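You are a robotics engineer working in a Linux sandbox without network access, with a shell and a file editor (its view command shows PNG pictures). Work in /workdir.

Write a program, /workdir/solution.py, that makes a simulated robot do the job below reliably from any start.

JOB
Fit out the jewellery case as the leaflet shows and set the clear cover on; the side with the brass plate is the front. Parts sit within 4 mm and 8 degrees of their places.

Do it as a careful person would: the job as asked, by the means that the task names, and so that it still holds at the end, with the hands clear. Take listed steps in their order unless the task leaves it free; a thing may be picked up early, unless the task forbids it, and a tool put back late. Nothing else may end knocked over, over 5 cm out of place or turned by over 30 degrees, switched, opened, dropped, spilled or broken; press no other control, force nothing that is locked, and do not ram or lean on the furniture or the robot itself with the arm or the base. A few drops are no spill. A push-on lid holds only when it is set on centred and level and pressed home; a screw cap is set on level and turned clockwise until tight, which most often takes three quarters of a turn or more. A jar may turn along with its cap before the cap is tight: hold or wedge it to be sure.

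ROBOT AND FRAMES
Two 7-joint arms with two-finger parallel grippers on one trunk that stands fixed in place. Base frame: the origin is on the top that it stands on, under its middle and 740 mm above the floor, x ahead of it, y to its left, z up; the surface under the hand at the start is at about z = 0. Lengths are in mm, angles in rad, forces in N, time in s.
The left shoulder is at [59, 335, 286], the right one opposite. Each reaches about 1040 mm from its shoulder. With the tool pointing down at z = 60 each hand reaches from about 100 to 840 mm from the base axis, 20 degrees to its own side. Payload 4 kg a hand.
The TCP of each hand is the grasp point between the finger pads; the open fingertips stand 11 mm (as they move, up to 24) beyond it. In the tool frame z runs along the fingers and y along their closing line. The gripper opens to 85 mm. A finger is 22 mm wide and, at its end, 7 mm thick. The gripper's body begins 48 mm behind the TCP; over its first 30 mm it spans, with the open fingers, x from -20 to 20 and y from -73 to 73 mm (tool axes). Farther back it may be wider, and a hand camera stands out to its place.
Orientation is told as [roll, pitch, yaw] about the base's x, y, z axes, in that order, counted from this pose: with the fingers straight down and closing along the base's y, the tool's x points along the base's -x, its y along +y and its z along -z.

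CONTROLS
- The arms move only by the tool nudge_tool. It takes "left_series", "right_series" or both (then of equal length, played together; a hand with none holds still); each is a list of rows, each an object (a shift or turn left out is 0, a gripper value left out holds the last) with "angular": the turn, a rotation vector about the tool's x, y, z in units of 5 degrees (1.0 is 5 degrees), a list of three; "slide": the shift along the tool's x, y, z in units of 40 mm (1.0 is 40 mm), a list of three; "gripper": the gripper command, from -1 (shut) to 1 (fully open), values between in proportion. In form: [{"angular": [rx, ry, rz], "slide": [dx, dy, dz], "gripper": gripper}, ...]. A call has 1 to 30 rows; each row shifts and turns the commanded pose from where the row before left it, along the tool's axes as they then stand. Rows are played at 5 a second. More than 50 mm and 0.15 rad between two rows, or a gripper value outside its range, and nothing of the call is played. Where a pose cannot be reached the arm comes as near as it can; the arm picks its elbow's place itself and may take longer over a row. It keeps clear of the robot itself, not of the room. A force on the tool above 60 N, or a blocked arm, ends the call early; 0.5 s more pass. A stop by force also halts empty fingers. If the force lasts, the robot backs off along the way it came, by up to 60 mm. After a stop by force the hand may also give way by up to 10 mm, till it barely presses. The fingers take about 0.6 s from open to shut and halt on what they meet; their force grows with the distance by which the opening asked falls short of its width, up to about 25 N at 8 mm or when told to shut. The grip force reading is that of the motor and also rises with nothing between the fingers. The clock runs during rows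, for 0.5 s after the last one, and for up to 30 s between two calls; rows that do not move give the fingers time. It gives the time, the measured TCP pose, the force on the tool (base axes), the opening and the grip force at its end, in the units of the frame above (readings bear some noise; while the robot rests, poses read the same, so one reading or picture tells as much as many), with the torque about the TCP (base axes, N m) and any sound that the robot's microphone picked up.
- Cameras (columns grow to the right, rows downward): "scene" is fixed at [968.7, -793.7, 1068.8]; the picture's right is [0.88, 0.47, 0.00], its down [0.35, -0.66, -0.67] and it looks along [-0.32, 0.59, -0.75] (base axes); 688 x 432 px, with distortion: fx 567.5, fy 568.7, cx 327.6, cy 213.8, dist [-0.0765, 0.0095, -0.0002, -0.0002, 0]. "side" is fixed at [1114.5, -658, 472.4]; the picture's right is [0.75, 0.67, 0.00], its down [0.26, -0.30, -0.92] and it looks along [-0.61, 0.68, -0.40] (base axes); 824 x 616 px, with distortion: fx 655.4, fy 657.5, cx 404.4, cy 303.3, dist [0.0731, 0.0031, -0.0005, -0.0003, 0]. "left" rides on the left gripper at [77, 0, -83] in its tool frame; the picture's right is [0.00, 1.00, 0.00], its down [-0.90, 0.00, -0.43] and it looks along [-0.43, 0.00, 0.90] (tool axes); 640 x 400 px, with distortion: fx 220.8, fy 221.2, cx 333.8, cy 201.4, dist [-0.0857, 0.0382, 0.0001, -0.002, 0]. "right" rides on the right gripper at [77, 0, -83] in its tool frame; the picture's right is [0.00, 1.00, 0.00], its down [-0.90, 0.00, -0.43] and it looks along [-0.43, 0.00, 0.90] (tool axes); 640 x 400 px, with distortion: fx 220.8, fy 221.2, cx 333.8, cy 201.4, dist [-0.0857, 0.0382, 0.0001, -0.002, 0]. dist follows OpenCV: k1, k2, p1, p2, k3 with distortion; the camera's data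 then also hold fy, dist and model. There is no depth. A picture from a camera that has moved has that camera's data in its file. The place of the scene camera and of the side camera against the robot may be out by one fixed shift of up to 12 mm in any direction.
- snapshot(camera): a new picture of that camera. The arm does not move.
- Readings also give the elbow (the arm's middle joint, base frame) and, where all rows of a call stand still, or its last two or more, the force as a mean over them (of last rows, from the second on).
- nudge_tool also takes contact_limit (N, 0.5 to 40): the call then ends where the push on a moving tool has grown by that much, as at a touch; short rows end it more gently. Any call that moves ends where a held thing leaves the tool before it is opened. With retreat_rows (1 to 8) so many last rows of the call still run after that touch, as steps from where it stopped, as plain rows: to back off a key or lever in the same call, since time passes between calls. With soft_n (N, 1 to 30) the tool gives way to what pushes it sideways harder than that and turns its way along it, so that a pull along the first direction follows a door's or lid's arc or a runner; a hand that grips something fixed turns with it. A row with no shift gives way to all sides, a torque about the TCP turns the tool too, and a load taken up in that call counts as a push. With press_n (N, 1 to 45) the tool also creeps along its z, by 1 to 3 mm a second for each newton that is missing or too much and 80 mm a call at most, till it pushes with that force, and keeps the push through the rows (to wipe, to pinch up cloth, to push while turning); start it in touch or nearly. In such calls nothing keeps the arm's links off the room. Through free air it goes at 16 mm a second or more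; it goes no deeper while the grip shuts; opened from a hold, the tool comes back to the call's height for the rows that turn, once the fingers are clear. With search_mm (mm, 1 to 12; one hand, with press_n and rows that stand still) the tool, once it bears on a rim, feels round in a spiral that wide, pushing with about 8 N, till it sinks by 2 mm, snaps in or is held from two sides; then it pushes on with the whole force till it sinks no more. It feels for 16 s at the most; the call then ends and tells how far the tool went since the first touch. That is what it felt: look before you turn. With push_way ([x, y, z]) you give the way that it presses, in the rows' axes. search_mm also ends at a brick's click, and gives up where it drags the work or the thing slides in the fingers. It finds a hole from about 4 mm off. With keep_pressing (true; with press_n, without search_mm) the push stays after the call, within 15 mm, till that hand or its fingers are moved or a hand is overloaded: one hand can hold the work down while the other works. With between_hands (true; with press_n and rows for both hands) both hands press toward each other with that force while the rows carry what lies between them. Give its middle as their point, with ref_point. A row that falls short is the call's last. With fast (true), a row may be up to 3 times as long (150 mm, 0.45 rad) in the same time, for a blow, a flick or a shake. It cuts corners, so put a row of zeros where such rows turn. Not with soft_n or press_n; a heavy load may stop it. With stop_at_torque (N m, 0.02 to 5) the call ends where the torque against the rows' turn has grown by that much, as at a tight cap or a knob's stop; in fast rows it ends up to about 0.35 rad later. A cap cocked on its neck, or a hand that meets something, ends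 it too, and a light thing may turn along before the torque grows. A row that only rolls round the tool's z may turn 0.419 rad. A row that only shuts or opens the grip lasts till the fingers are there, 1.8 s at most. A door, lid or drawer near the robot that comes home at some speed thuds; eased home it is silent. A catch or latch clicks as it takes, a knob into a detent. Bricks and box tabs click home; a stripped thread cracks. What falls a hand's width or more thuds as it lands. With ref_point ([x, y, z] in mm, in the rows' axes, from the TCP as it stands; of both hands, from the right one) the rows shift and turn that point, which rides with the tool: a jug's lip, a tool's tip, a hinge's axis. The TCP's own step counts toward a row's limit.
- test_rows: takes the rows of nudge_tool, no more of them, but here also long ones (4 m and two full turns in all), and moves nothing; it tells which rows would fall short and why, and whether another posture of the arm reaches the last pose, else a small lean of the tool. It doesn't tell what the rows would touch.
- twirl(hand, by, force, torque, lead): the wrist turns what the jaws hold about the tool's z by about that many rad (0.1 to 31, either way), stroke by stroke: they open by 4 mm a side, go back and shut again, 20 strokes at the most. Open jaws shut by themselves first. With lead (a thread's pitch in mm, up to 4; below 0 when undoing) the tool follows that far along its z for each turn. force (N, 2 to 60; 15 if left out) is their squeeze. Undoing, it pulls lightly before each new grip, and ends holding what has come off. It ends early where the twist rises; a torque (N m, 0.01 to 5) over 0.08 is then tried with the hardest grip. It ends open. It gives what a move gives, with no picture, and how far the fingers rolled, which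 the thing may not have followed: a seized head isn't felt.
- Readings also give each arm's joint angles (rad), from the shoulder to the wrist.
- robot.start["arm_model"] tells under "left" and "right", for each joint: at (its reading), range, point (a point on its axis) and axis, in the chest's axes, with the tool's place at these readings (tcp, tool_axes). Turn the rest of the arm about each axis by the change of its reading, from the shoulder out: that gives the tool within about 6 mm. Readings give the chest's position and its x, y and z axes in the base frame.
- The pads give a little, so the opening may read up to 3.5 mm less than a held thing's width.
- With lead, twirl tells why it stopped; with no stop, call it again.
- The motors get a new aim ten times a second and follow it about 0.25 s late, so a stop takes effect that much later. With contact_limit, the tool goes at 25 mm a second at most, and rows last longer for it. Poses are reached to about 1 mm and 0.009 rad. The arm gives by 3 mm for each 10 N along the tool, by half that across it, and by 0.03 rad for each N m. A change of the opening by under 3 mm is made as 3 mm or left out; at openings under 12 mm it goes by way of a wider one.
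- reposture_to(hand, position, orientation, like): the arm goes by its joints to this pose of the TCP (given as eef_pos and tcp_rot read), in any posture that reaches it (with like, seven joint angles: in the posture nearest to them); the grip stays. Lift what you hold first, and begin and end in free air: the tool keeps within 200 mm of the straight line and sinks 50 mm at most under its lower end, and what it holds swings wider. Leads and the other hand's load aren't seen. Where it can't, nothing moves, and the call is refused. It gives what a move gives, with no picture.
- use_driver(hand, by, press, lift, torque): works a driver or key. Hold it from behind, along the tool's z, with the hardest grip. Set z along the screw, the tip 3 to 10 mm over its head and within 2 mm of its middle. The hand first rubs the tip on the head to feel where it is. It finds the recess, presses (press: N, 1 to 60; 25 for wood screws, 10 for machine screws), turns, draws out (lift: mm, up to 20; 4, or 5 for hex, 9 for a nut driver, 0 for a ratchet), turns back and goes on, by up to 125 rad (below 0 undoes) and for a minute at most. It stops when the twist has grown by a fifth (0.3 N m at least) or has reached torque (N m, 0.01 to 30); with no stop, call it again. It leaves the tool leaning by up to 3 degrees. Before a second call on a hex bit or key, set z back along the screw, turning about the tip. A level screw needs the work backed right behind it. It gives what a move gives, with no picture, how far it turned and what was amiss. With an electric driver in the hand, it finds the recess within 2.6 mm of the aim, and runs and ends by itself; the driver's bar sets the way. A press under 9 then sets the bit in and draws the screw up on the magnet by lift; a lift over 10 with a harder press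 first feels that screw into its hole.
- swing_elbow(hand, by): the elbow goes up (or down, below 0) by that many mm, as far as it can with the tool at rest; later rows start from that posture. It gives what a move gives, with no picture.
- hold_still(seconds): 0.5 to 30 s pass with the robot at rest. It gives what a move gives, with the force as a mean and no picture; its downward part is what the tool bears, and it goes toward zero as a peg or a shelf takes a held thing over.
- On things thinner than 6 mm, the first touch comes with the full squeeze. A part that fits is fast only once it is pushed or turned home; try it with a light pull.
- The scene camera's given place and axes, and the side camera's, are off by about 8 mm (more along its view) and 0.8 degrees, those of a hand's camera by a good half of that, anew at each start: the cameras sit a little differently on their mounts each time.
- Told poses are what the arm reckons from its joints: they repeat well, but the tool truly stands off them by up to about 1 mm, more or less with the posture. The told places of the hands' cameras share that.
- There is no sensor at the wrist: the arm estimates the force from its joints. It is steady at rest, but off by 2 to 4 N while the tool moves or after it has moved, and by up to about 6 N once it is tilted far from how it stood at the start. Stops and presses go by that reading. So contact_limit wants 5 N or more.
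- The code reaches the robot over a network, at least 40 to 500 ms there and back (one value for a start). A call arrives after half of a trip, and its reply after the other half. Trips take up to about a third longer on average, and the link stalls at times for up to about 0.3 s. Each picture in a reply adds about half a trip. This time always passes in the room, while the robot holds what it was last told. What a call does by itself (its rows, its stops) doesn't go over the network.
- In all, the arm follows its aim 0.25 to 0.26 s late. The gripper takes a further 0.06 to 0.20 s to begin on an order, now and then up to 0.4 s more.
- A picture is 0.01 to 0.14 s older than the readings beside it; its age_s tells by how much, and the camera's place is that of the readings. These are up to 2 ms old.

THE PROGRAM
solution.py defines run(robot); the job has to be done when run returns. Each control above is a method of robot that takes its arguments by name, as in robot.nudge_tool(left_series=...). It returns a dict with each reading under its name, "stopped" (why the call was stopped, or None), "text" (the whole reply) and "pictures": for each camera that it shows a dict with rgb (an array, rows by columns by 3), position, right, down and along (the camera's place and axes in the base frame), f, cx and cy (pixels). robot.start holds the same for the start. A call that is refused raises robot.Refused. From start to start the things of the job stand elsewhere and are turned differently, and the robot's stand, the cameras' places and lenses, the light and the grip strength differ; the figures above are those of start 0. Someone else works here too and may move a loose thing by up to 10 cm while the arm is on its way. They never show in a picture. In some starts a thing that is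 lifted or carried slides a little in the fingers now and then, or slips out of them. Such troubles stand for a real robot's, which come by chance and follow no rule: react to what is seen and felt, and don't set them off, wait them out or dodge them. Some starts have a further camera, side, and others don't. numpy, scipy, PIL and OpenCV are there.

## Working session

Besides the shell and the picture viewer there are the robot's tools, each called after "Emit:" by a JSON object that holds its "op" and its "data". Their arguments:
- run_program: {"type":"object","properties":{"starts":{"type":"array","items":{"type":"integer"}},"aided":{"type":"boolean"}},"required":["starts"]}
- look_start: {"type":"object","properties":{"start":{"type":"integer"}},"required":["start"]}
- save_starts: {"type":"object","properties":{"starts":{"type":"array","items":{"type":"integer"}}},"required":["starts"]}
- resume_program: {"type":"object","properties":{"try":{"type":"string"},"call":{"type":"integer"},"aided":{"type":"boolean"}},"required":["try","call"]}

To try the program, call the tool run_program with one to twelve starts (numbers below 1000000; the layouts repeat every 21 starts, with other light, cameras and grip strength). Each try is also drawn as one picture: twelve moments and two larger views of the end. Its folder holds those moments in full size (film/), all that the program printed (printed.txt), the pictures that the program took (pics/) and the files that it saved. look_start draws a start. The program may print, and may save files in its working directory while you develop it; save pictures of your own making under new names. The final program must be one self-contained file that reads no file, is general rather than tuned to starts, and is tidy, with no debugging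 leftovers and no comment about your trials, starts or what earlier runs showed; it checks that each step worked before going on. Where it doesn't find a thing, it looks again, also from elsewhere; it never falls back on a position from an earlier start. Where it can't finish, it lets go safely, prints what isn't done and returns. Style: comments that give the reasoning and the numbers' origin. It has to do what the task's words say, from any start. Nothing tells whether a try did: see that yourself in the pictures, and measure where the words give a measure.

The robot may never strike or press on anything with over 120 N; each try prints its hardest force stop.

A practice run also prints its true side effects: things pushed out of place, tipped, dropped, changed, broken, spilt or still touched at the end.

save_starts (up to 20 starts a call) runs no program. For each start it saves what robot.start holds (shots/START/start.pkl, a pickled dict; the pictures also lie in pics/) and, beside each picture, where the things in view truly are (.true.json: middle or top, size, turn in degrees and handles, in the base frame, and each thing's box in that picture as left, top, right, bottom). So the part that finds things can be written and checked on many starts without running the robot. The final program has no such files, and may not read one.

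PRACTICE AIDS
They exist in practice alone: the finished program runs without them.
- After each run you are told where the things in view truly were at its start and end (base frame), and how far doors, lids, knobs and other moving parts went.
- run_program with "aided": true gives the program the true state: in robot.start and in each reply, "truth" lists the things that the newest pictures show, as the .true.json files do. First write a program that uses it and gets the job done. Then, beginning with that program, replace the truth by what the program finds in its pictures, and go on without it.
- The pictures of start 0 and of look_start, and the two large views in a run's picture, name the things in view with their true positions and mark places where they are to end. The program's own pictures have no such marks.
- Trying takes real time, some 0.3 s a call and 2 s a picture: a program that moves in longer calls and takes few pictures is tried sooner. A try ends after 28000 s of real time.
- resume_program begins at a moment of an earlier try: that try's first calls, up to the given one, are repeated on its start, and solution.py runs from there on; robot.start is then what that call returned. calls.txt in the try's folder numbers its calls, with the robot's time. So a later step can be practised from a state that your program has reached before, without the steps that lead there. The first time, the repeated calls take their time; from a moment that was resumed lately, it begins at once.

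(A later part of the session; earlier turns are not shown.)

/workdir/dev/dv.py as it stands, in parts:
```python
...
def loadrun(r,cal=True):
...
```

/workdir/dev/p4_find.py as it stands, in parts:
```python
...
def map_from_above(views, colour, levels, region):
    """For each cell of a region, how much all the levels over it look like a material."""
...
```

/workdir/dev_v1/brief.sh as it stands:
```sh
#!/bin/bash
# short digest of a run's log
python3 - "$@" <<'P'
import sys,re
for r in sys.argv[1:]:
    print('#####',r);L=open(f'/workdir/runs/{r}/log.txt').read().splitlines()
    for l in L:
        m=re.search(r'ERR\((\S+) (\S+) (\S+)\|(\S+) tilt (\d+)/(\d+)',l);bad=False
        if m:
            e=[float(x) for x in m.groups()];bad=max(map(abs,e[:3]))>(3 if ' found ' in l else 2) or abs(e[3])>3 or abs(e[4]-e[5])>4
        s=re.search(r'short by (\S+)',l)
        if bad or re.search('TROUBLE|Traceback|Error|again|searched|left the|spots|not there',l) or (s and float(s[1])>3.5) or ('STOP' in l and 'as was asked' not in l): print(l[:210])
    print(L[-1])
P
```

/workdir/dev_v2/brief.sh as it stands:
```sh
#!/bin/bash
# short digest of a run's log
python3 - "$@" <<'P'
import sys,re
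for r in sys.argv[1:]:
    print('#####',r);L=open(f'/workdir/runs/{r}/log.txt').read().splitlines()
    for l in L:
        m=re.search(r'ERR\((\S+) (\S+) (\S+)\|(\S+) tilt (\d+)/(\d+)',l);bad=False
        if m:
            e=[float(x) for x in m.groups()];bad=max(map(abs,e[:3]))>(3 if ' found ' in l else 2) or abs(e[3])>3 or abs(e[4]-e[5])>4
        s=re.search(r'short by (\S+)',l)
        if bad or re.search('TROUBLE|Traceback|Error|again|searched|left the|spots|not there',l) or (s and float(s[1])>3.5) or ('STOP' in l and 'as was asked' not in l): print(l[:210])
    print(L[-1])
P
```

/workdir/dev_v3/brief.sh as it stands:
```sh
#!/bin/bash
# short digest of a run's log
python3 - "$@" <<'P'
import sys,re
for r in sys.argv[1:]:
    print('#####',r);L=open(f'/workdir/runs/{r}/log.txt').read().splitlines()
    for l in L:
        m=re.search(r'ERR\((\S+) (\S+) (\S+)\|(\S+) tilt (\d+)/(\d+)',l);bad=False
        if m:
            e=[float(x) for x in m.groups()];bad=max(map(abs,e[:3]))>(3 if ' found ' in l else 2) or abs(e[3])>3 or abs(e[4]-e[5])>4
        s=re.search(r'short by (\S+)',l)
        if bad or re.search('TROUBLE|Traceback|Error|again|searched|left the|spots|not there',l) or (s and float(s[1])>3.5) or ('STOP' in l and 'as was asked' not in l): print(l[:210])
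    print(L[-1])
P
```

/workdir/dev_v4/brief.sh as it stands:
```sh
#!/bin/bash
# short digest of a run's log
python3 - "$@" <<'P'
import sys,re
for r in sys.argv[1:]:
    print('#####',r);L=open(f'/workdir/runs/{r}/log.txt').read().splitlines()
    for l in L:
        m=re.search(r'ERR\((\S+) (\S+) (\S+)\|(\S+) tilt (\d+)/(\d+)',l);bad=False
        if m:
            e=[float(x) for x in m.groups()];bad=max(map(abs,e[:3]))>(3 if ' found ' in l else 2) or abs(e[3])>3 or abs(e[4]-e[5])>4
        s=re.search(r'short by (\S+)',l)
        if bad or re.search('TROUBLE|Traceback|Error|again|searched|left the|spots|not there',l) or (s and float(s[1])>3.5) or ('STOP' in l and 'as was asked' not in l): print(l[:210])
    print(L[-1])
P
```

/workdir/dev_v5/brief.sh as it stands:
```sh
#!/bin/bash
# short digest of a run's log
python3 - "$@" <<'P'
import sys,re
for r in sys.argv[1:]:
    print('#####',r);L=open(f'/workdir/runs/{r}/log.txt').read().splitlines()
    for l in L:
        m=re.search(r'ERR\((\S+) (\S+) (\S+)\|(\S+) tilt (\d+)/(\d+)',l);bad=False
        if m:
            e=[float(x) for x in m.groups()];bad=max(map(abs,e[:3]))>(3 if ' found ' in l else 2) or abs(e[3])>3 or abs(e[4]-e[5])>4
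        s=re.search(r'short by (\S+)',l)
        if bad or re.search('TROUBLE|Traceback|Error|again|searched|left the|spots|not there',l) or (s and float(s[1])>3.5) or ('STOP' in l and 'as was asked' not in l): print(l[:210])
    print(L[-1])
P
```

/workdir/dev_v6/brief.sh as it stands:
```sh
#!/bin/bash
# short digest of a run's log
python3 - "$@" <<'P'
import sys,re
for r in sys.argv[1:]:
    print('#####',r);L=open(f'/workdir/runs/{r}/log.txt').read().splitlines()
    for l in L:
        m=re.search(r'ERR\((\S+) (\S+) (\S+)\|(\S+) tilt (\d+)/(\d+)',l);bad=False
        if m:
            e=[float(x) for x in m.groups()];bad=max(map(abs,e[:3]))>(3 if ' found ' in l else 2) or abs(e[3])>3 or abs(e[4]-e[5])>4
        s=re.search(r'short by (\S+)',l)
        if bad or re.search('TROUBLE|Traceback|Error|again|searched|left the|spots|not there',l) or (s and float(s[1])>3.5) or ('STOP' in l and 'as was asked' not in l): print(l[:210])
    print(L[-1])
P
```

```bash
cd /workdir; dev/brief.sh 026_start5 026_start8 026_start9 026_start14 026_start16 026_start17 026_start20 026_start23 026_start24 | cut -c1-200
```

```text
##### 026_start5
71 185s found short divider <596.3 377.7 19.4|-8.0 0.1 -0.3> ERR(1 -2 1|-0 tilt 8/0)
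133 352s   inserted, short by 10.23 0.00 [0 0] [-0.9 -1.  -1.4] 4.10
135 388s   searched, short by -0.37 0.00 [ 2.2 -1.   3.4]
277 702s STOP stopped in row 1 (right hand): the held thing left the tool <627.0 -187.7 126.4|179.6 -10.3 36.5> 0.00 [ 0.3 -0.4  0.1] [ 313.  -193.   593.1]
277 702s TROUBLE the right arm was stopped in row 1 (right hand): the held thing left the tool 
307 783s found ring roll <575.7 -293.6 19.5|21.5 -1.8 31.8> ERR(-0 -1 5|-0 tilt 22/90)
318 841s inspect ring roll <574.7 -292.4 18.4|0.0 0.0 31.7> 0.45 was <575.7 -293.6 19.5|21.5 -1.8 31.8> ERR(-1 1 3|-0 tilt 0/90)
318 843s   again <574.7 -291.9 15.4|-89.4 0.7 31.8> 0.83 ERR(-1 1 0|-0 tilt 89/90)
325 857s spots [[ 644. -156.] [ 608. -162.] [494. 422.] [ 656. -122.] [494. 382.] [656. -62.] [660. -26.] [442. 454.] [650.   8.]]
348 918s   again <706.8 -199.6 23.3|4.9 10.5 37.6> 0.74 ERR(-1 0 0|1 tilt 12/12)
363 965s not there <-0.5 0.5 4.2|0.1 0.0 -0.1> <572.6 168.9 91.3|179.5 -10.4 6.5> [-0.1  1.1 -1.2] [ 1.   1.1  0.7  0.8 -0.6  1.2 -0.5]
391 1039s spots [[494. 420.] [568. 540.] [656. -54.] [656. -18.] [494. 382.] [ 602. -168.] [440. 450.] [602. 528.]]
404 1099s STOP stopped in row 2 (left hand): the held thing left the tool <493.5 419.3 130.2|-179.9 -0.4 60.0> 0.00 [-1.8 -1.3  1. ] [267.9 356.  650.9]
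404 1099s TROUBLE the left arm was stopped in row 2 (left hand): the held thing left the tool 
445 1269s   again <494.1 428.9 24.4|0.0 0.0 -119.0> 0.67 ERR(1 -0 -1|-1 tilt 0/0)
484 1399s inspect ring roll <656.2 -121.2 21.4|86.1 -0.5 -90.8> 0.76 was <656.7 -121.3 21.0|90.0 -0.0 -91.3> ERR(-3 2 0|0 tilt 86/90)
492 1422s spots [[646. -14.] [610.  -8.] [494. 416.] [656. -52.] [492. 380.] [ 600. -170.] [440. 452.] [562. 536.] [594. 520.]]
570 1653s   miss <-0.6 -1.0 13.7|-0.0 0.0 -0.2> ERR(1 -1 5|-1 tilt 0/0)
572 1658s   miss <0.0 -0.4 -0.7|-0.1 0.0 -0.1> ERR(1 0 4|-1 tilt 0/0)
573 1669s   inserted, short by 4.83 0.00 [0 0] [-0.9  0.4  1.8] 18.90
606 1749s not there <1.0 1.5 -1.8|-0.1 0.3 0.3> <534.8 110.8 107.0|179.5 -0.6 6.3> [0.4 0.7 1. ] [ 0.2  0.7 -0.3  1.5  0.3  0.9 -0.8]
611 1771s not there <-1.2 1.7 2.9|0.1 0.0 -0.0> <532.8 111.7 89.9|179.7 -0.3 6.4> [ 0.9 -0.6  0.7] [ 0.2  0.8 -0.3  1.5  0.3  0.9 -0.8]
699 1979s end
##### 026_start8
69 170s found long divider <442.5 266.3 20.4|7.0 -0.1 90.1> ERR(-3 1 2|0 tilt 7/0)
69 170s found short divider <594.7 231.6 20.8|5.6 0.3 0.1> ERR(-0 2 3|0 tilt 6/0)
69 170s found short divider <594.5 282.7 21.5|12.1 0.2 0.1> ERR(-0 3 4|0 tilt 12/0)
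93 242s not there <0.2 -1.2 2.8|0.0 -0.1 -0.0> <436.0 241.0 192.5|179.9 -0.1 90.0> [ 1.  -0.4  1.8] [ 0.8  1.1 -0.8  0.4  0.7  1.7  0.4]
125 323s   passing [0.97] <0.0 -1.0 0.0|0.0 -0.0 0.2> ERR(2 -3 6|-0 tilt 30/35)
132 344s   in hand 0.93 moved <-0.9 0.1 -0.0|0.0 -0.0 0.0> ERR(2 -4 5|-0 tilt 30/35)
141 367s   miss <0.0 -1.3 11.4|0.1 -0.1 -0.1> ERR(1 1 6|-0 tilt 0/5)
143 370s   miss <0.6 0.9 0.2|0.1 -0.1 -0.2> ERR(2 0 6|-0 tilt 0/5)
145 385s   inserted, short by 16.64 0.00 [0 0] [-1.1 -1.3  4.2] 3.80
148 391s TROUBLE the long divider did not go in 
186 488s found short divider <593.4 178.4 19.7|-5.9 0.5 -0.1> ERR(0 -2 2|-0 tilt 6/0)
208 558s not there <-0.8 0.1 3.5|0.2 0.0 -0.1> <436.0 240.5 192.2|180.0 -0.1 89.9> [ 0.2 -0.7  0.1] [ 0.8  1.2 -0.8  0.4  0.8  1.7  0.4]
217 582s   passing [0.53] <-0.0 -2.4 0.0|-0.2 0.0 0.6> ERR(0 -3 3|1 tilt 30/28)
229 626s   in hand 0.75 moved <-0.0 -0.4 -0.3|0.0 -0.0 -0.0> ERR(-1 -3 3|-0 tilt 30/28)
232 637s not there <-2.2 0.1 1.4|-0.1 -0.0 0.1> <397.8 -540.1 318.6|179.9 0.0 -0.1> [-0.9 -1.1  0.5] [-1.4  0.4 -1.2  1.5  0.4  1.4  0.1]
331 866s STOP stopped in row 2 (left hand): the held thing left the tool <569.6 228.4 95.3|179.9 0.3 0.0> 0.00 [ 2.  -0.8 -0.5] [356.  376.1 580.9]
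331 866s TROUBLE the left arm was stopped in row 2 (left hand): the held thing left the tool 
336 879s not there <-0.6 -1.0 2.2|-0.5 -0.4 -0.2> <419.1 -165.7 317.5|179.5 0.4 0.2> [-1.3 -0.6  1.6] [-0.3  0.4 -1.1  1.6  0.4  1.4 -0.8]
363 952s found short divider <591.6 176.7 19.7|-6.1 0.5 -0.1> ERR(1 -1 2|-0 tilt 6/0)
444 1234s   again <659.2 -244.7 25.3|-1.1 0.6 90.5> 0.69 ERR(1 -1 0|1 tilt 1/0)
488 1349s STOP stopped in row 3 (right hand): the held thing left the tool <604.7 -293.0 125.7|-179.9 -1.5 -19.5> 0.00 [-0.3  0.4 -0.4] [ 354.2 -440.9  566.1]
488 1349s TROUBLE the right arm was stopped in row 3 (right hand): the held thing left the tool 
529 1484s   again <624.5 -356.2 24.4|-0.0 0.0 70.9> 0.69 ERR(1 -1 -1|-0 tilt 0/0)
692 1849s not there <-0.4 1.6 2.8|-0.0 0.0 -0.0> <507.5 -86.3 90.0|179.9 0.0 8.9> [ 2.2 -0.3  0.8] [ 0.6  0.9 -0.4  1.1  0.4  1.1 -1.1]
721 1905s not there <-1.6 -1.3 2.0|-0.0 -0.2 0.0> <703.1 331.6 116.8|-176.6 -1.7 22.5> [ 2.5 -0.4  0.1] [-0.1  1.  -0.3  0.9  0.4  1.3 -0.6]
730 1940s not there <-0.5 0.1 3.1|0.0 0.0 -0.0> <487.0 12.5 90.5|179.7 -10.2 9.7> [ 2.7 -0.4 -0.3] [ 0.5  0.7 -0.3  1.6  0.5  0.8 -1.3]
784 2053s end
##### 026_start9
77 181s found long divider <442.4 464.6 19.9|8.2 -0.5 89.9> ERR(-3 -0 2|-0 tilt 8/0)
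363 767s   miss <0.3 0.6 0.8|0.2 0.1 -0.0> ERR(0 3 0|0 tilt 0/0)
480 1100s not there <0.2 -0.1 2.9|-0.0 -0.0 -0.1> <533.0 176.3 89.2|-179.5 0.1 -91.9> [-0.5  0.4 -0.5] [-0.   0.8 -0.6  1.6  0.5  0.9  0.9]
519 1212s not there <-0.5 0.1 6.2|-0.1 0.1 0.5> <559.3 208.1 126.4|179.7 0.0 -1.9> [-0.9  0.3  0.9] [ 0.1  0.7 -0.2  1.5  0.2  1.  -0.3]
534 1248s end
##### 026_start14
71 175s found short divider <494.6 231.6 19.8|4.9 0.2 -0.0> ERR(-0 2 2|-0 tilt 5/0)
336 720s   again <560.0 -156.2 24.2|-8.3 11.3 52.4> 0.63 ERR(1 -0 0|-1 tilt 14/14)
518 1176s end
##### 026_start16
76 177s found long divider <443.0 266.7 18.2|7.6 0.2 90.0> ERR(-2 2 0|0 tilt 8/0)
76 177s found short divider <595.3 232.8 19.0|6.6 -0.2 0.1> ERR(0 3 1|0 tilt 7/0)
122 324s not there <-1.8 -0.1 2.2|0.0 0.3 0.0> <433.9 -266.0 317.2|179.9 -12.8 30.8> [1.9 2.5 0. ] [-1.1  0.2 -1.3  1.8  0.1  1.1  0.2]
289 688s   again <674.8 -298.7 24.4|-0.0 0.0 98.8> 0.61 ERR(-0 -1 -1|-0 tilt 0/0)
486 1152s   miss <-0.2 -1.0 13.1|0.0 0.1 0.3> ERR(-0 1 3|0 tilt 0/0)
488 1157s   miss <0.9 0.2 -0.1|-0.0 0.0 0.2> ERR(0 1 3|0 tilt 0/0)
586 1462s end
##### 026_start17
50 96s not there <-0.2 0.3 -2.8|-0.3 -0.1 -0.2> <543.5 184.4 132.8|179.7 0.1 157.4> [-0.6 -1.4  2.9] [ 0.9  1.2  0.3  0.4 -0.3  1.6  2. ]
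51 97s not there <0.3 -0.0 3.2|0.4 0.2 0.2> <542.9 184.3 126.8|-179.6 -0.2 157.0> [ 0.5 -0.9  0.9] [ 0.9  1.2  0.3  0.4 -0.3  1.6  2. ]
73 184s found short divider <595.9 376.9 19.2|-9.2 0.3 -0.2> ERR(1 -3 1|-0 tilt 9/0)
73 184s found ring roll <649.8 52.7 24.4|-0.0 0.0 17.2> ERR(-0 -0 2|-3 tilt 0/12)
345 753s spots [[478. 468.] [644. -14.] [ 632. -160.] [490. 434.] [ 656. -134.] [608. -12.] [656. -48.] [496. 384.] [446. 484.] [658. -84.] [502. 494.] [448. 448.]]
359 782s not there <2.8 -0.1 0.3|-0.1 -0.0 -0.3> <482.4 -365.2 320.0|179.9 -3.4 9.9> [-0.3 -0.8 -0.3] [ 0.6  0.3  1.   1.6 -0.3  1.3  0.6]
363 790s not there <1.8 -0.2 -1.6|-0.1 0.1 0.3> <722.4 80.4 101.7|179.9 -0.1 -60.1> [-0.2  0.5 -0.9] [ 0.3  1.2 -0.1  0.4  0.1  1.5  0.7]
498 1161s not there <0.7 0.1 2.8|-0.0 0.1 -0.0> <526.1 222.4 92.4|180.0 19.6 1.9> [-0.2 -0.3 -1.4] [ 0.2  0.9  0.   1.3 -0.1  1.3 -0.2]
549 1300s end
##### 026_start20
70 207s found short divider <495.1 230.7 19.3|4.9 0.2 0.0> ERR(0 1 1|0 tilt 5/0)
70 207s found short divider <493.8 179.0 22.6|-2.7 0.5 0.1> ERR(-1 -1 5|0 tilt 3/0)
70 207s found short divider <494.6 282.0 20.2|11.7 0.4 -0.0> ERR(-0 2 2|-0 tilt 12/0)
135 380s   inserted, short by 9.67 0.00 [0 0] [-0.4  1.   0.9] 4.10
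137 415s   searched, short by -0.53 0.00 [-1.7 -0.3  4.1]
299 794s   again <505.0 -370.5 24.4|0.0 -0.0 -121.4> 0.64 ERR(0 1 -1|1 tilt 0/0)
335 887s   again <598.9 -232.5 25.7|-1.1 -0.0 69.3> 0.67 ERR(-0 1 1|0 tilt 1/0)
379 1025s STOP stopped in row 2 (right hand): the held thing left the tool <505.0 -277.8 123.6|-179.9 0.0 -0.9> 0.00 [ 1.4  0.7 -1.2] [ 297.9 -422.   621. ]
379 1025s TROUBLE the right arm was stopped in row 2 (right hand): the held thing left the tool 
565 1655s end
##### 026_start23
76 185s found short divider <494.8 265.5 20.1|-9.1 0.0 178.9> ERR(1 3 2|-0 tilt 9/0)
259 598s not there <2.0 -0.5 1.4|0.2 0.2 -0.1> <553.9 61.0 102.6|-179.8 -0.2 89.6> [ 0.2  0.1 -1.7] [ 0.4  1.  -0.7  1.   0.6  1.3  0.6]
318 724s   again <514.2 -391.7 25.1|-2.3 0.4 17.7> 0.69 ERR(-1 -1 0|1 tilt 2/0)
366 828s STOP stopped in row 6 (right hand): the held thing left the tool <507.5 -101.6 118.8|175.9 1.6 36.1> 0.00 [-1.   0.6 -1.1] [ 340.  -289.1  597. ]
366 828s TROUBLE the right arm was stopped in row 6 (right hand): the held thing left the tool 
420 974s   inserted, short by 26.44 0.40 [0 0] [-0.4 -0.2 -1.9] 44.80
577 1475s not there <0.4 -0.2 4.8|0.0 0.0 -0.0> <534.9 6.4 128.3|179.9 0.0 91.2> [-0.3  0.9 -3.8] [ 0.3  0.9 -0.7  1.2  0.6  1.2  0.6]
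592 1507s end
##### 026_start24
37 76s not there <1.1 -1.1 2.4|-0.4 0.3 0.0> <460.7 -147.2 318.9|179.6 -0.3 -37.3> [ 0.8 -0.3 -0.9] [ 0.9  0.4  0.7  1.5 -0.2  1.4 -0.9]
38 78s not there <1.5 1.0 -2.0|0.1 -0.5 0.1> <500.5 124.5 323.3|-179.9 0.5 -63.6> [-0.8 -1.8  0.2] [ 0.9  0.9  0.6  0.4 -0.5  1.9 -1.8]
72 165s found long divider <443.8 465.2 19.3|7.6 1.0 90.2> ERR(-1 0 1|0 tilt 8/0)
72 165s found short divider <596.2 378.0 19.6|-9.0 0.2 -0.1> ERR(1 -2 2|-0 tilt 9/0)
72 165s found ring roll <734.6 -125.8 20.4|14.1 3.9 71.4> ERR(1 2 5|-1 tilt 15/90)
238 506s STOP stopped in row 10 (right hand): the held thing left the tool <494.3 194.7 126.2|179.7 0.2 6.2> 0.00 [-0.4 -1.3  0.7] [247.9   3.8 461. ]
238 506s TROUBLE the right arm was stopped in row 10 (right hand): the held thing left the tool 
268 594s found ring roll <578.7 209.0 34.4|112.3 90.0 -103.0> ERR(-0 0 -1|-63 tilt 90/90)
278 641s inspect ring roll <578.3 209.0 34.4|-36.4 90.0 108.1> 0.72 was <578.7 209.0 34.4|112.3 90.0 -103.0> ERR(-1 -0 -1|-32 tilt 90/90)
286 657s spots [[476. 468.] [ 650. -158.] [612.  -8.] [490. 434.] [ 612. -166.] [496. 384.] [444. 450.] [446. 488.] [486. 502.] [ 652. -122.] [512. 462.]]
292 674s   in hand 0.84 moved <0.0 0.0 -1.6|-0.6 -0.0 -0.0> ERR(1 -1 -1|14 tilt 90/90)
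295 681s not there <0.8 -1.1 -3.1|0.4 0.1 0.0> <613.1 -6.9 102.3|-179.6 0.1 -90.5> [ 1.6 -0.6  1.3] [ 0.5  1.  -0.1  0.9  0.1  1.2  1. ]
296 683s not there <-0.3 1.3 2.8|0.0 -0.0 0.0> <610.8 -5.7 96.4|-180.0 0.2 -90.5> [ 2.2 -0.8  1.9] [ 0.5  1.  -0.1  0.9  0.1  1.2  1. ]
297 684s not there <-1.2 0.1 1.1|-0.8 -0.2 0.0> <612.0 -4.8 98.1|179.2 0.4 -90.5> [ 1.1 -0.8  0.8] [ 0.5  1.  -0.1  0.9  0.1  1.2  1. ]
392 867s spots [[476. 472.] [ 648. -156.] [490. 438.] [ 612. -162.] [ 658. -122.] [496. 382.] [658. -86.] [446. 492.] [444. 456.] [482. 508.] [664. -50.] [666. -14.]]
418 926s inspect ring roll <612.3 -7.2 28.1|30.7 90.0 119.8> 0.76 was <612.0 -8.2 27.4|-101.6 89.7 -11.6> ERR(1 1 -1|7 tilt 90/90)
425 937s spots [[478. 470.] [492. 436.] [498. 382.] [446. 486.] [658. -94.] [662.  -2.] [662. -58.] [484. 506.] [440. 450.]]
435 966s   in hand 0.83 moved <-1.2 0.3 -1.4|-0.4 0.0 0.3> ERR(-0 -1 0|-19 tilt 90/90)
500 1162s spots [[478. 470.] [648. -14.] [610.  -8.] [492. 434.] [658. -48.] [496. 382.] [ 658. -102.] [446. 486.] [484. 506.] [448. 450.]]
612 1485s STOP stopped in row 5 (left hand): the held thing left the tool <597.4 386.8 117.9|179.8 -0.1 19.5> 0.00 [ 2.2  0.9 -0.3] [336.9 357.9 601.9]
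612 1485s TROUBLE the left arm was stopped in row 5 (left hand): the held thing left the tool 
737 1788s   miss <-1.0 1.3 12.6|0.4 0.1 0.0> ERR(-3 1 2|-1 tilt 0/0)
756 1832s end
```

```bash
cd /workdir; grep -h -n "baskets\|gold" runs/026_start*/log.txt | cut -c1-200; grep -n "found" runs/026_start11/log.txt | head -14 | cut -c1-150; cat dev/dv.py
```

```text
3:71 139s gold [0.96 0.30] back 306.00
4:71 140s baskets [<317.4 -533.9 0.0|0.0 0.0 -0.0> <277.9 434.0 0.0|0.0 -0.0 0.0>]
3:71 133s gold [1.09 0.30] back 274.00
4:71 134s baskets [<268.0 -534.5 0.0|0.0 -0.0 -0.0> <267.0 515.2 -0.0|0.0 -0.0 -0.0>]
3:76 146s gold [-0.01 0.46] back 366.00
4:76 147s baskets [<368.2 -535.0 0.0|0.0 -0.0 0.0> <366.4 515.2 -0.0|0.0 -0.0 0.0>]
6:73 143s gold [0.89 0.30] back 374.00
7:73 144s baskets [<366.6 -338.9 0.0|-0.0 -0.0 -0.0> <368.8 712.9 0.0|-0.0 0.0 -0.1>]
3:70 158s gold [0.65 0.30] back 274.00
4:70 159s baskets [<266.0 -533.8 0.0|0.0 -0.0 -0.0> <265.8 517.4 -0.0|-0.0 -0.0 -0.0>]
3:76 151s gold [-0.03 0.48] back 270.00
4:76 152s baskets [<265.9 -536.1 0.0|0.0 -0.0 -0.0> <266.5 514.2 -0.0|0.0 -0.0 0.0>]
6:72 134s gold [0.00 0.30] back 374.00
7:72 134s baskets [<367.2 -338.3 -0.0|0.0 -0.0 -0.0> <366.8 714.4 0.0|-0.0 0.0 -0.0>]
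3:71 156s gold [0.69 0.30] back 378.00
4:71 157s baskets [<365.6 -338.1 -0.0|0.0 -0.0 -0.1> <368.4 714.0 0.0|-0.0 0.0 -0.2>]
3:69 137s gold [0.88 0.30] back 374.00
4:69 138s baskets [<367.9 -535.1 0.0|0.0 -0.0 0.0> <366.7 515.3 -0.0|0.0 -0.0 -0.0>]
3:77 151s gold [0.04 0.77] back 368.00
4:77 152s baskets [<365.7 -338.1 -0.0|0.0 -0.0 -0.0> <365.1 715.5 0.0|-0.0 0.0 -0.1>]
43:71 210s found cover <391.3 -276.0 5.3|0.1 0.0 90.7> ERR(1 -0 -1|-0 tilt 0/0)
44:71 210s found long divider <344.3 266.9 18.0|-0.0 0.0 89.9> ERR(-1 2 0|-0 tilt 0/0)
45:71 210s found short divider <495.0 181.8 18.0|0.0 -0.0 -0.1> ERR(-0 2 -0|-0 tilt 0/0)
46:71 210s found short divider <494.6 232.9 19.7|4.9 0.1 0.1> ERR(-0 3 2|0 tilt 5/0)
47:71 210s found short divider <494.5 282.1 18.0|-0.0 -0.0 -0.2> ERR(-1 2 0|-0 tilt 0/0)
48:71 210s found ring roll <534.4 -367.0 24.4|0.0 -0.0 44.9> ERR(1 0 -1|1 tilt 0/0)
49:71 210s found ring roll <604.3 -419.6 21.2|0.9 -8.8 92.7> ERR(0 0 0|-0 tilt 9/9)
50:71 210s found ring roll <511.2 -182.0 24.4|-0.0 0.0 149.9> ERR(0 -0 -1|-0 tilt 0/0)
51:71 210s found ring roll <568.0 -242.4 24.4|0.0 0.0 93.0> ERR(-0 -0 -1|2 tilt 0/0)
52:71 210s found ring cone <503.3 -273.2 6.0|0.0 -0.0 -179.5> ERR(0 1 -1|-0 tilt 0/0)
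53:71 210s found watch pillow <509.5 357.2 24.4|0.0 0.0 156.6> ERR(-1 1 -1|1 tilt 0/0)
322:470 1143s found cover <391.1 -276.7 4.5|0.1 0.0 90.8> ERR(1 -1 -2|-0 tilt 0/0)
344:500 1275s found cover <390.9 -275.9 5.2|0.0 0.0 90.9> ERR(1 0 -1|-0 tilt 0/0)
365:529 1401s found cover <391.3 -276.0 5.3|0.1 -0.0 90.6> ERR(1 -0 -1|-0 tilt 0/0)
# dev helpers: load collected data as Views, draw overlays
import pickle,glob,os,sys,time
exec(''.join(open(f).read() for f in sorted(glob.glob('/workdir/dev/p[0-9]_*.py'))))
from mont import mont
np.set_printoptions(suppress=True,linewidth=200,precision=2)
RUNS=sorted(os.path.dirname(f).split('/')[-1] for f in glob.glob('/workdir/runs/009*/data.pkl'))
def tpose(t,dz=0): return shift(*t['centre'])@shift(z=dz)@turn(z=t['yaw']*DEG)
def loadrun(r,cal=True):
    d=pickle.load(open(f'/workdir/runs/{r}/data.pkl','rb'));eyes={'left':Eye(),'right':Eye()};V=[]
    for p in d['pics']:
        v=View(p,eyes[p['hand']],p['tool'],p['gap']);v.tag=p['tag'];v.hand=p['hand'];V.append(v)
    for p in d['pics']:
        if cal and 'fix' in p and abs(p['fix']-np.eye(4)).max()>0: eyes[p['hand']].fix=p['fix'];eyes[p['hand']].doubt=1.5
    f=f'/workdir/runs/{r}/cal.pkl'
    if cal and os.path.exists(f):
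        c=pickle.load(open(f,'rb'))
        for h in eyes: eyes[h].fix=c[h];eyes[h].doubt=1.5
    return V,eyes,d['truth']
def draw(v,items,z=2,crop=None,gam=.8,mask=False,reach=2):
    im=(255*(v.rgb/255)**gam)[:,:,::-1].astype(np.uint8)
    if mask:
        g=np.stack(np.meshgrid(np.arange(640.),np.arange(400.)),-1);im[~v.free(g),1]+=50
    x0=y0=0
    if crop:
        sh,T=items[0];q=v.project(apply(T,(sh.low+sh.high)/2));x0=int(np.clip(q[0]-crop[0]/2,0,640-crop[0]));y0=int(np.clip(q[1]-crop[1]/2,0,400-crop[1]));im=im[y0:y0+crop[1],x0:x0+crop[0]]
    im=cv2.resize(im,None,fx=z,fy=z,interpolation=cv2.INTER_CUBIC)
    for sh,T in items:
        P,n,off,st=find_edges(v,sh,T,reach);q=v.project(apply(T,sh.points[P]))
        for a,o,s in zip(q,off,st):
            a=((a-[x0,y0]+.5)*z).astype(int);cv2.circle(im,tuple(a.tolist()),1 if z>2 else 0,(0,255,0) if s>5 and abs(o)<1 else (0,0,255),-1)
    return im

def note(*a): pass
def show(*a): pass
def P(x,y,z,a,b,c): return pose((x,y,z),Rotation.from_euler('xyz',(a,b,c),degrees=True).as_matrix())
def F(a): return '<%.1f %.1f %.1f|%.1f %.1f %.1f>'%(*a[:3,3],*Rotation.from_matrix(a[:3,:3]).as_euler('xyz',degrees=True))
def true(*a): return ''
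_SH={s.name:s for s,_ in STEPS}
def fakejob(run,call):
    st=pickle.load(open(f'/workdir/runs/{run}/ck.pkl','rb'))[call]
    class R: start=dict(st['start'],**{f'{s}_{k}':[400,0,300] for s in ('left','right') for k in ('eef_pos','tcp_rot')})
    job=Job(R);job.case=Thing(CASE,st['case']);job.back=st['back'];job.baskets=[Thing(BASKET,T) for T in st.get('baskets',[])];job.loose=[Thing(_SH[n],T) for n,T in st['loose']];job.seated=[(_SH[n],T) for n,T in st['seated']]
    job.boards=[Thing(s,T) for s,T in zip((RACK,PLATE),st.get('boards',[]))]
    return job
```

```bash
cd /workdir/dev; cat p3_see.py | sed -n 1,125p; cat > t69.py <<'E'
from dv import *
V,eyes,_=loadrun('026_start11');vs=V[:8]
x,y,white=map_from_above(vs,'white',(2,),(150,500,-750,850))
x,y,bare=map_from_above(vs,'bare',(0,),(150,500,-750,850))
x,y,dark=map_from_above(vs,'dark',(0,),(150,500,-750,850))
im=np.hstack([white,bare,dark]).T
top=cv2.resize((im*255).astype(np.uint8),None,fx=1.6,fy=1.6)
row=np.hstack([v.rgb[:,:,::-1].astype(np.uint8) for v in (vs[4],vs[7])])
cv2.imwrite('/workdir/v/a.png',np.vstack([cv2.cvtColor(top,cv2.COLOR_GRAY2BGR),row]))
E
python3 t69.py
```

```text
# ---------------------------------------------------------------------------------- pictures

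class Eye:
    """What is known about one hand's camera at this start."""

    def __init__(self):
        self.fix = np.eye(4)  # from its told pose to its true one
        self.doubt = 7.0      # how far off it may still be
        self.table = None     # the table's colour as it sees it, for its white balance


class View:
    """One picture of a hand's camera, with the tool's pose and opening at the time."""

    def __init__(self, picture, eye, tool, gap):
        # The tool's reading strays by up to 1 mm against the camera's, so a held part is tied to the latter.
        self.eye, self.gap, self.tool = eye, gap, pose(picture["position"], tool[:3, :3]) @ shift(*-CAMERA)
        self.rgb = np.asarray(picture["rgb"], np.float32)
        axes = np.stack([picture["right"], picture["down"], picture["along"]], axis=1)
        self.told = pose(picture["position"], Rotation.from_matrix(axes).as_matrix())
        self.focal = np.array([picture["f"], picture.get("fy", picture["f"])])
        self.centre = np.array([picture["cx"], picture["cy"]])
        self.dist = picture.get("dist", (0, 0, 0, 0, 0))
        self.maps = {}
        if eye.table is None:
            eye.table = self.table_colour()

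    @property
    def pose(self):
        return self.told @ self.eye.fix

    def pixels(self, local):
        """Where points given in the camera's frame show, by OpenCV's lens model."""
        k1, k2, p1, p2, k3 = self.dist
        x, y = np.moveaxis(np.clip(local[..., :2] / np.maximum(local[..., 2:], 1.0), -3, 3), -1, 0)
        r2 = x * x + y * y
        radial = 1 + r2 * (k1 + r2 * (k2 + r2 * k3))
        bent = (x * radial + 2 * p1 * x * y + p2 * (r2 + 2 * x * x),
                y * radial + p1 * (r2 + 2 * y * y) + 2 * p2 * x * y)
        return np.stack(bent, axis=-1) * self.focal + self.centre

    def project(self, points):
        return self.pixels(apply(inv(self.pose), points))

    @staticmethod
    def read(image, pixels):
        """An image's values at pixels, interpolated; 0 outside."""
        flat = pixels.reshape(-1, 2).astype(np.float32)
        grid = np.resize(flat, (len(flat) // 1024 + 1, 1024, 2))  # remap takes only so many columns
        values = cv2.remap(image, grid, None, cv2.INTER_LINEAR).reshape(-1, *image.shape[2:])
        return values[:len(flat)].reshape(pixels.shape[:-1] + image.shape[2:])

    def silhouette(self, solids, T):
        """A picture that is 1 where solids at the pose T show."""
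        mask = np.zeros(self.rgb.shape[:2], np.float32)
        for solid in solids:
            local = apply(inv(self.pose) @ T, solid.wire)
            pixels = self.pixels(local[local[:, 2] > 25]).clip(-900, 1500).astype(np.int32)
            if len(pixels):
                cv2.fillConvexPoly(mask, cv2.convexHull(pixels), 1)
        return mask

    def free(self, pixels):
        """Which pixels lie in the picture and clear of the hand's own fingers."""
        key = "free", self.eye.doubt
        if key not in self.maps:
            size = 2 * round(2.5 * self.eye.doubt) + 1  # a millimetre at the fingers is 2.5 pixels
            hidden = cv2.dilate(self.silhouette(gripper(self.gap), self.tool), np.ones((size, size)))
            self.maps[key] = np.pad(1 - hidden[4:-4, 4:-4], 4)
        return self.read(self.maps[key], pixels) > 0.9

    def table_colour(self):
        """The median of the bright, warm pixels over the strip where the kit is laid out."""
        x, y = np.meshgrid(np.arange(330, 640, 6), np.arange(-450, 600, 6))
        pixels = self.project(np.stack([x, y, 0 * x], axis=-1).reshape(-1, 3))
        logs = np.log(self.read(self.rgb, pixels[self.free(pixels)]) + 6)
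        warm = (logs[:, 0] - logs[:, 2] > 0.2) & (logs[:, 1] - logs[:, 2] > 0.1)
        bright = logs[:, 1] > np.percentile(logs[:, 1], 55)
        return np.median(logs[warm & bright] if (warm & bright).sum() > 50 else logs[bright], axis=0)

    def ratios(self):
        """Log ratios against the table's colour: red - green, blue - green, and green."""
        logs = np.log(cv2.GaussianBlur(self.rgb, (0, 0), 0.7) + 6) - self.eye.table
        red, blue, light = logs[..., 0] - logs[..., 1], logs[..., 2] - logs[..., 1], logs[..., 1]
        table = light[(abs(red) < 0.05) & (abs(blue) < 0.07) & (light > -0.5)]
        return red, blue, light - (np.percentile(table, 70) if len(table) > 3000 else 0)  # the exposure varies

    def likeness(self, colour):
        """How much each pixel looks like a material, from 0 to 1.

        The ratios measure: rolls (-.7, .23, -.3), pillows (.18, .37, 0), the knob (.11, .31, -.5),
        the lining (.33, .42, -.9), boards (-.18, .31, -.6), the cone (-.12, .2, .15). A divider's
        upturned faces are cream (-.08, .12, .1); its upright ones are as tan as the table.
        """
        if colour not in self.maps:
            red, blue, light = self.ratios
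            magenta = ramp(red, -0.02, 0.1) * ramp(blue, 0.14, 0.28)
            self.maps[colour] = {
                "teal": lambda: ramp(red + 0.6 * blue, -0.11, -0.28),
                "pink": lambda: magenta * (0.6 + 0.4 * ramp(light, -1.1, -0.4)),
                "light pink": lambda: magenta * ramp(light, -0.95, -0.5),
                "red": lambda: ramp(red, -0.5, 0.5),  # the glass knob reddens whatever is behind it
                "pale": lambda: ramp(red, 0.1, 0.02) * ramp(red, -0.4, -0.3) * ramp(light, -1.3, -0.9),
                "dark": lambda: np.max([ramp(light, -0.1, -1.0), magenta, self.likeness("teal")], axis=0),
                "white": lambda: ramp(light, -0.5, -0.05) * ramp(blue, 0.06, 0.15) * ramp(red, 0.04, -0.03),
                "board": lambda: ramp(red, -0.05, -0.12) * ramp(red, -0.4, -0.3) * ramp(blue, 0.18, 0.26),
                "tan": lambda: ramp(blue, 0.27, 0.15) * ramp(red, -0.25, -0.15) * ramp(light, -1.6, -1.1),
                "bare": lambda: np.maximum(self.likeness("board") * ramp(blue, 0.5, 0.42),
                                           self.likeness("tan") * ramp(light, -0.35, -0.2)),
                "cream": lambda: (ramp(blue - red, 0.06, 0.14) * ramp(red, 0.03, -0.02) * ramp(light, -1.0, -0.7)
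                                  * np.maximum(ramp(blue - red, 0.38, 0.28), ramp(light, -0.1, 0.1))),
                # A board's edge blurs to cream too, in a line that the opening removes.
                "wood": lambda: np.maximum(0.55 * self.likeness("tan"),
                                           cv2.morphologyEx(self.likeness("cream"), cv2.MORPH_OPEN, np.ones((3, 3)))),
            }[colour]().astype(np.float32)
        return self.maps[colour]


def find_edges(view, shape, T, reach, others=()):
    """Looks within reach pixels of the outline of shape at pose T for the picture's edges.

    A wide search takes only the contour, where the shape's material ends. A narrow one takes any
    change of colour, which places an edge without bias. others are things that may hide it.
```

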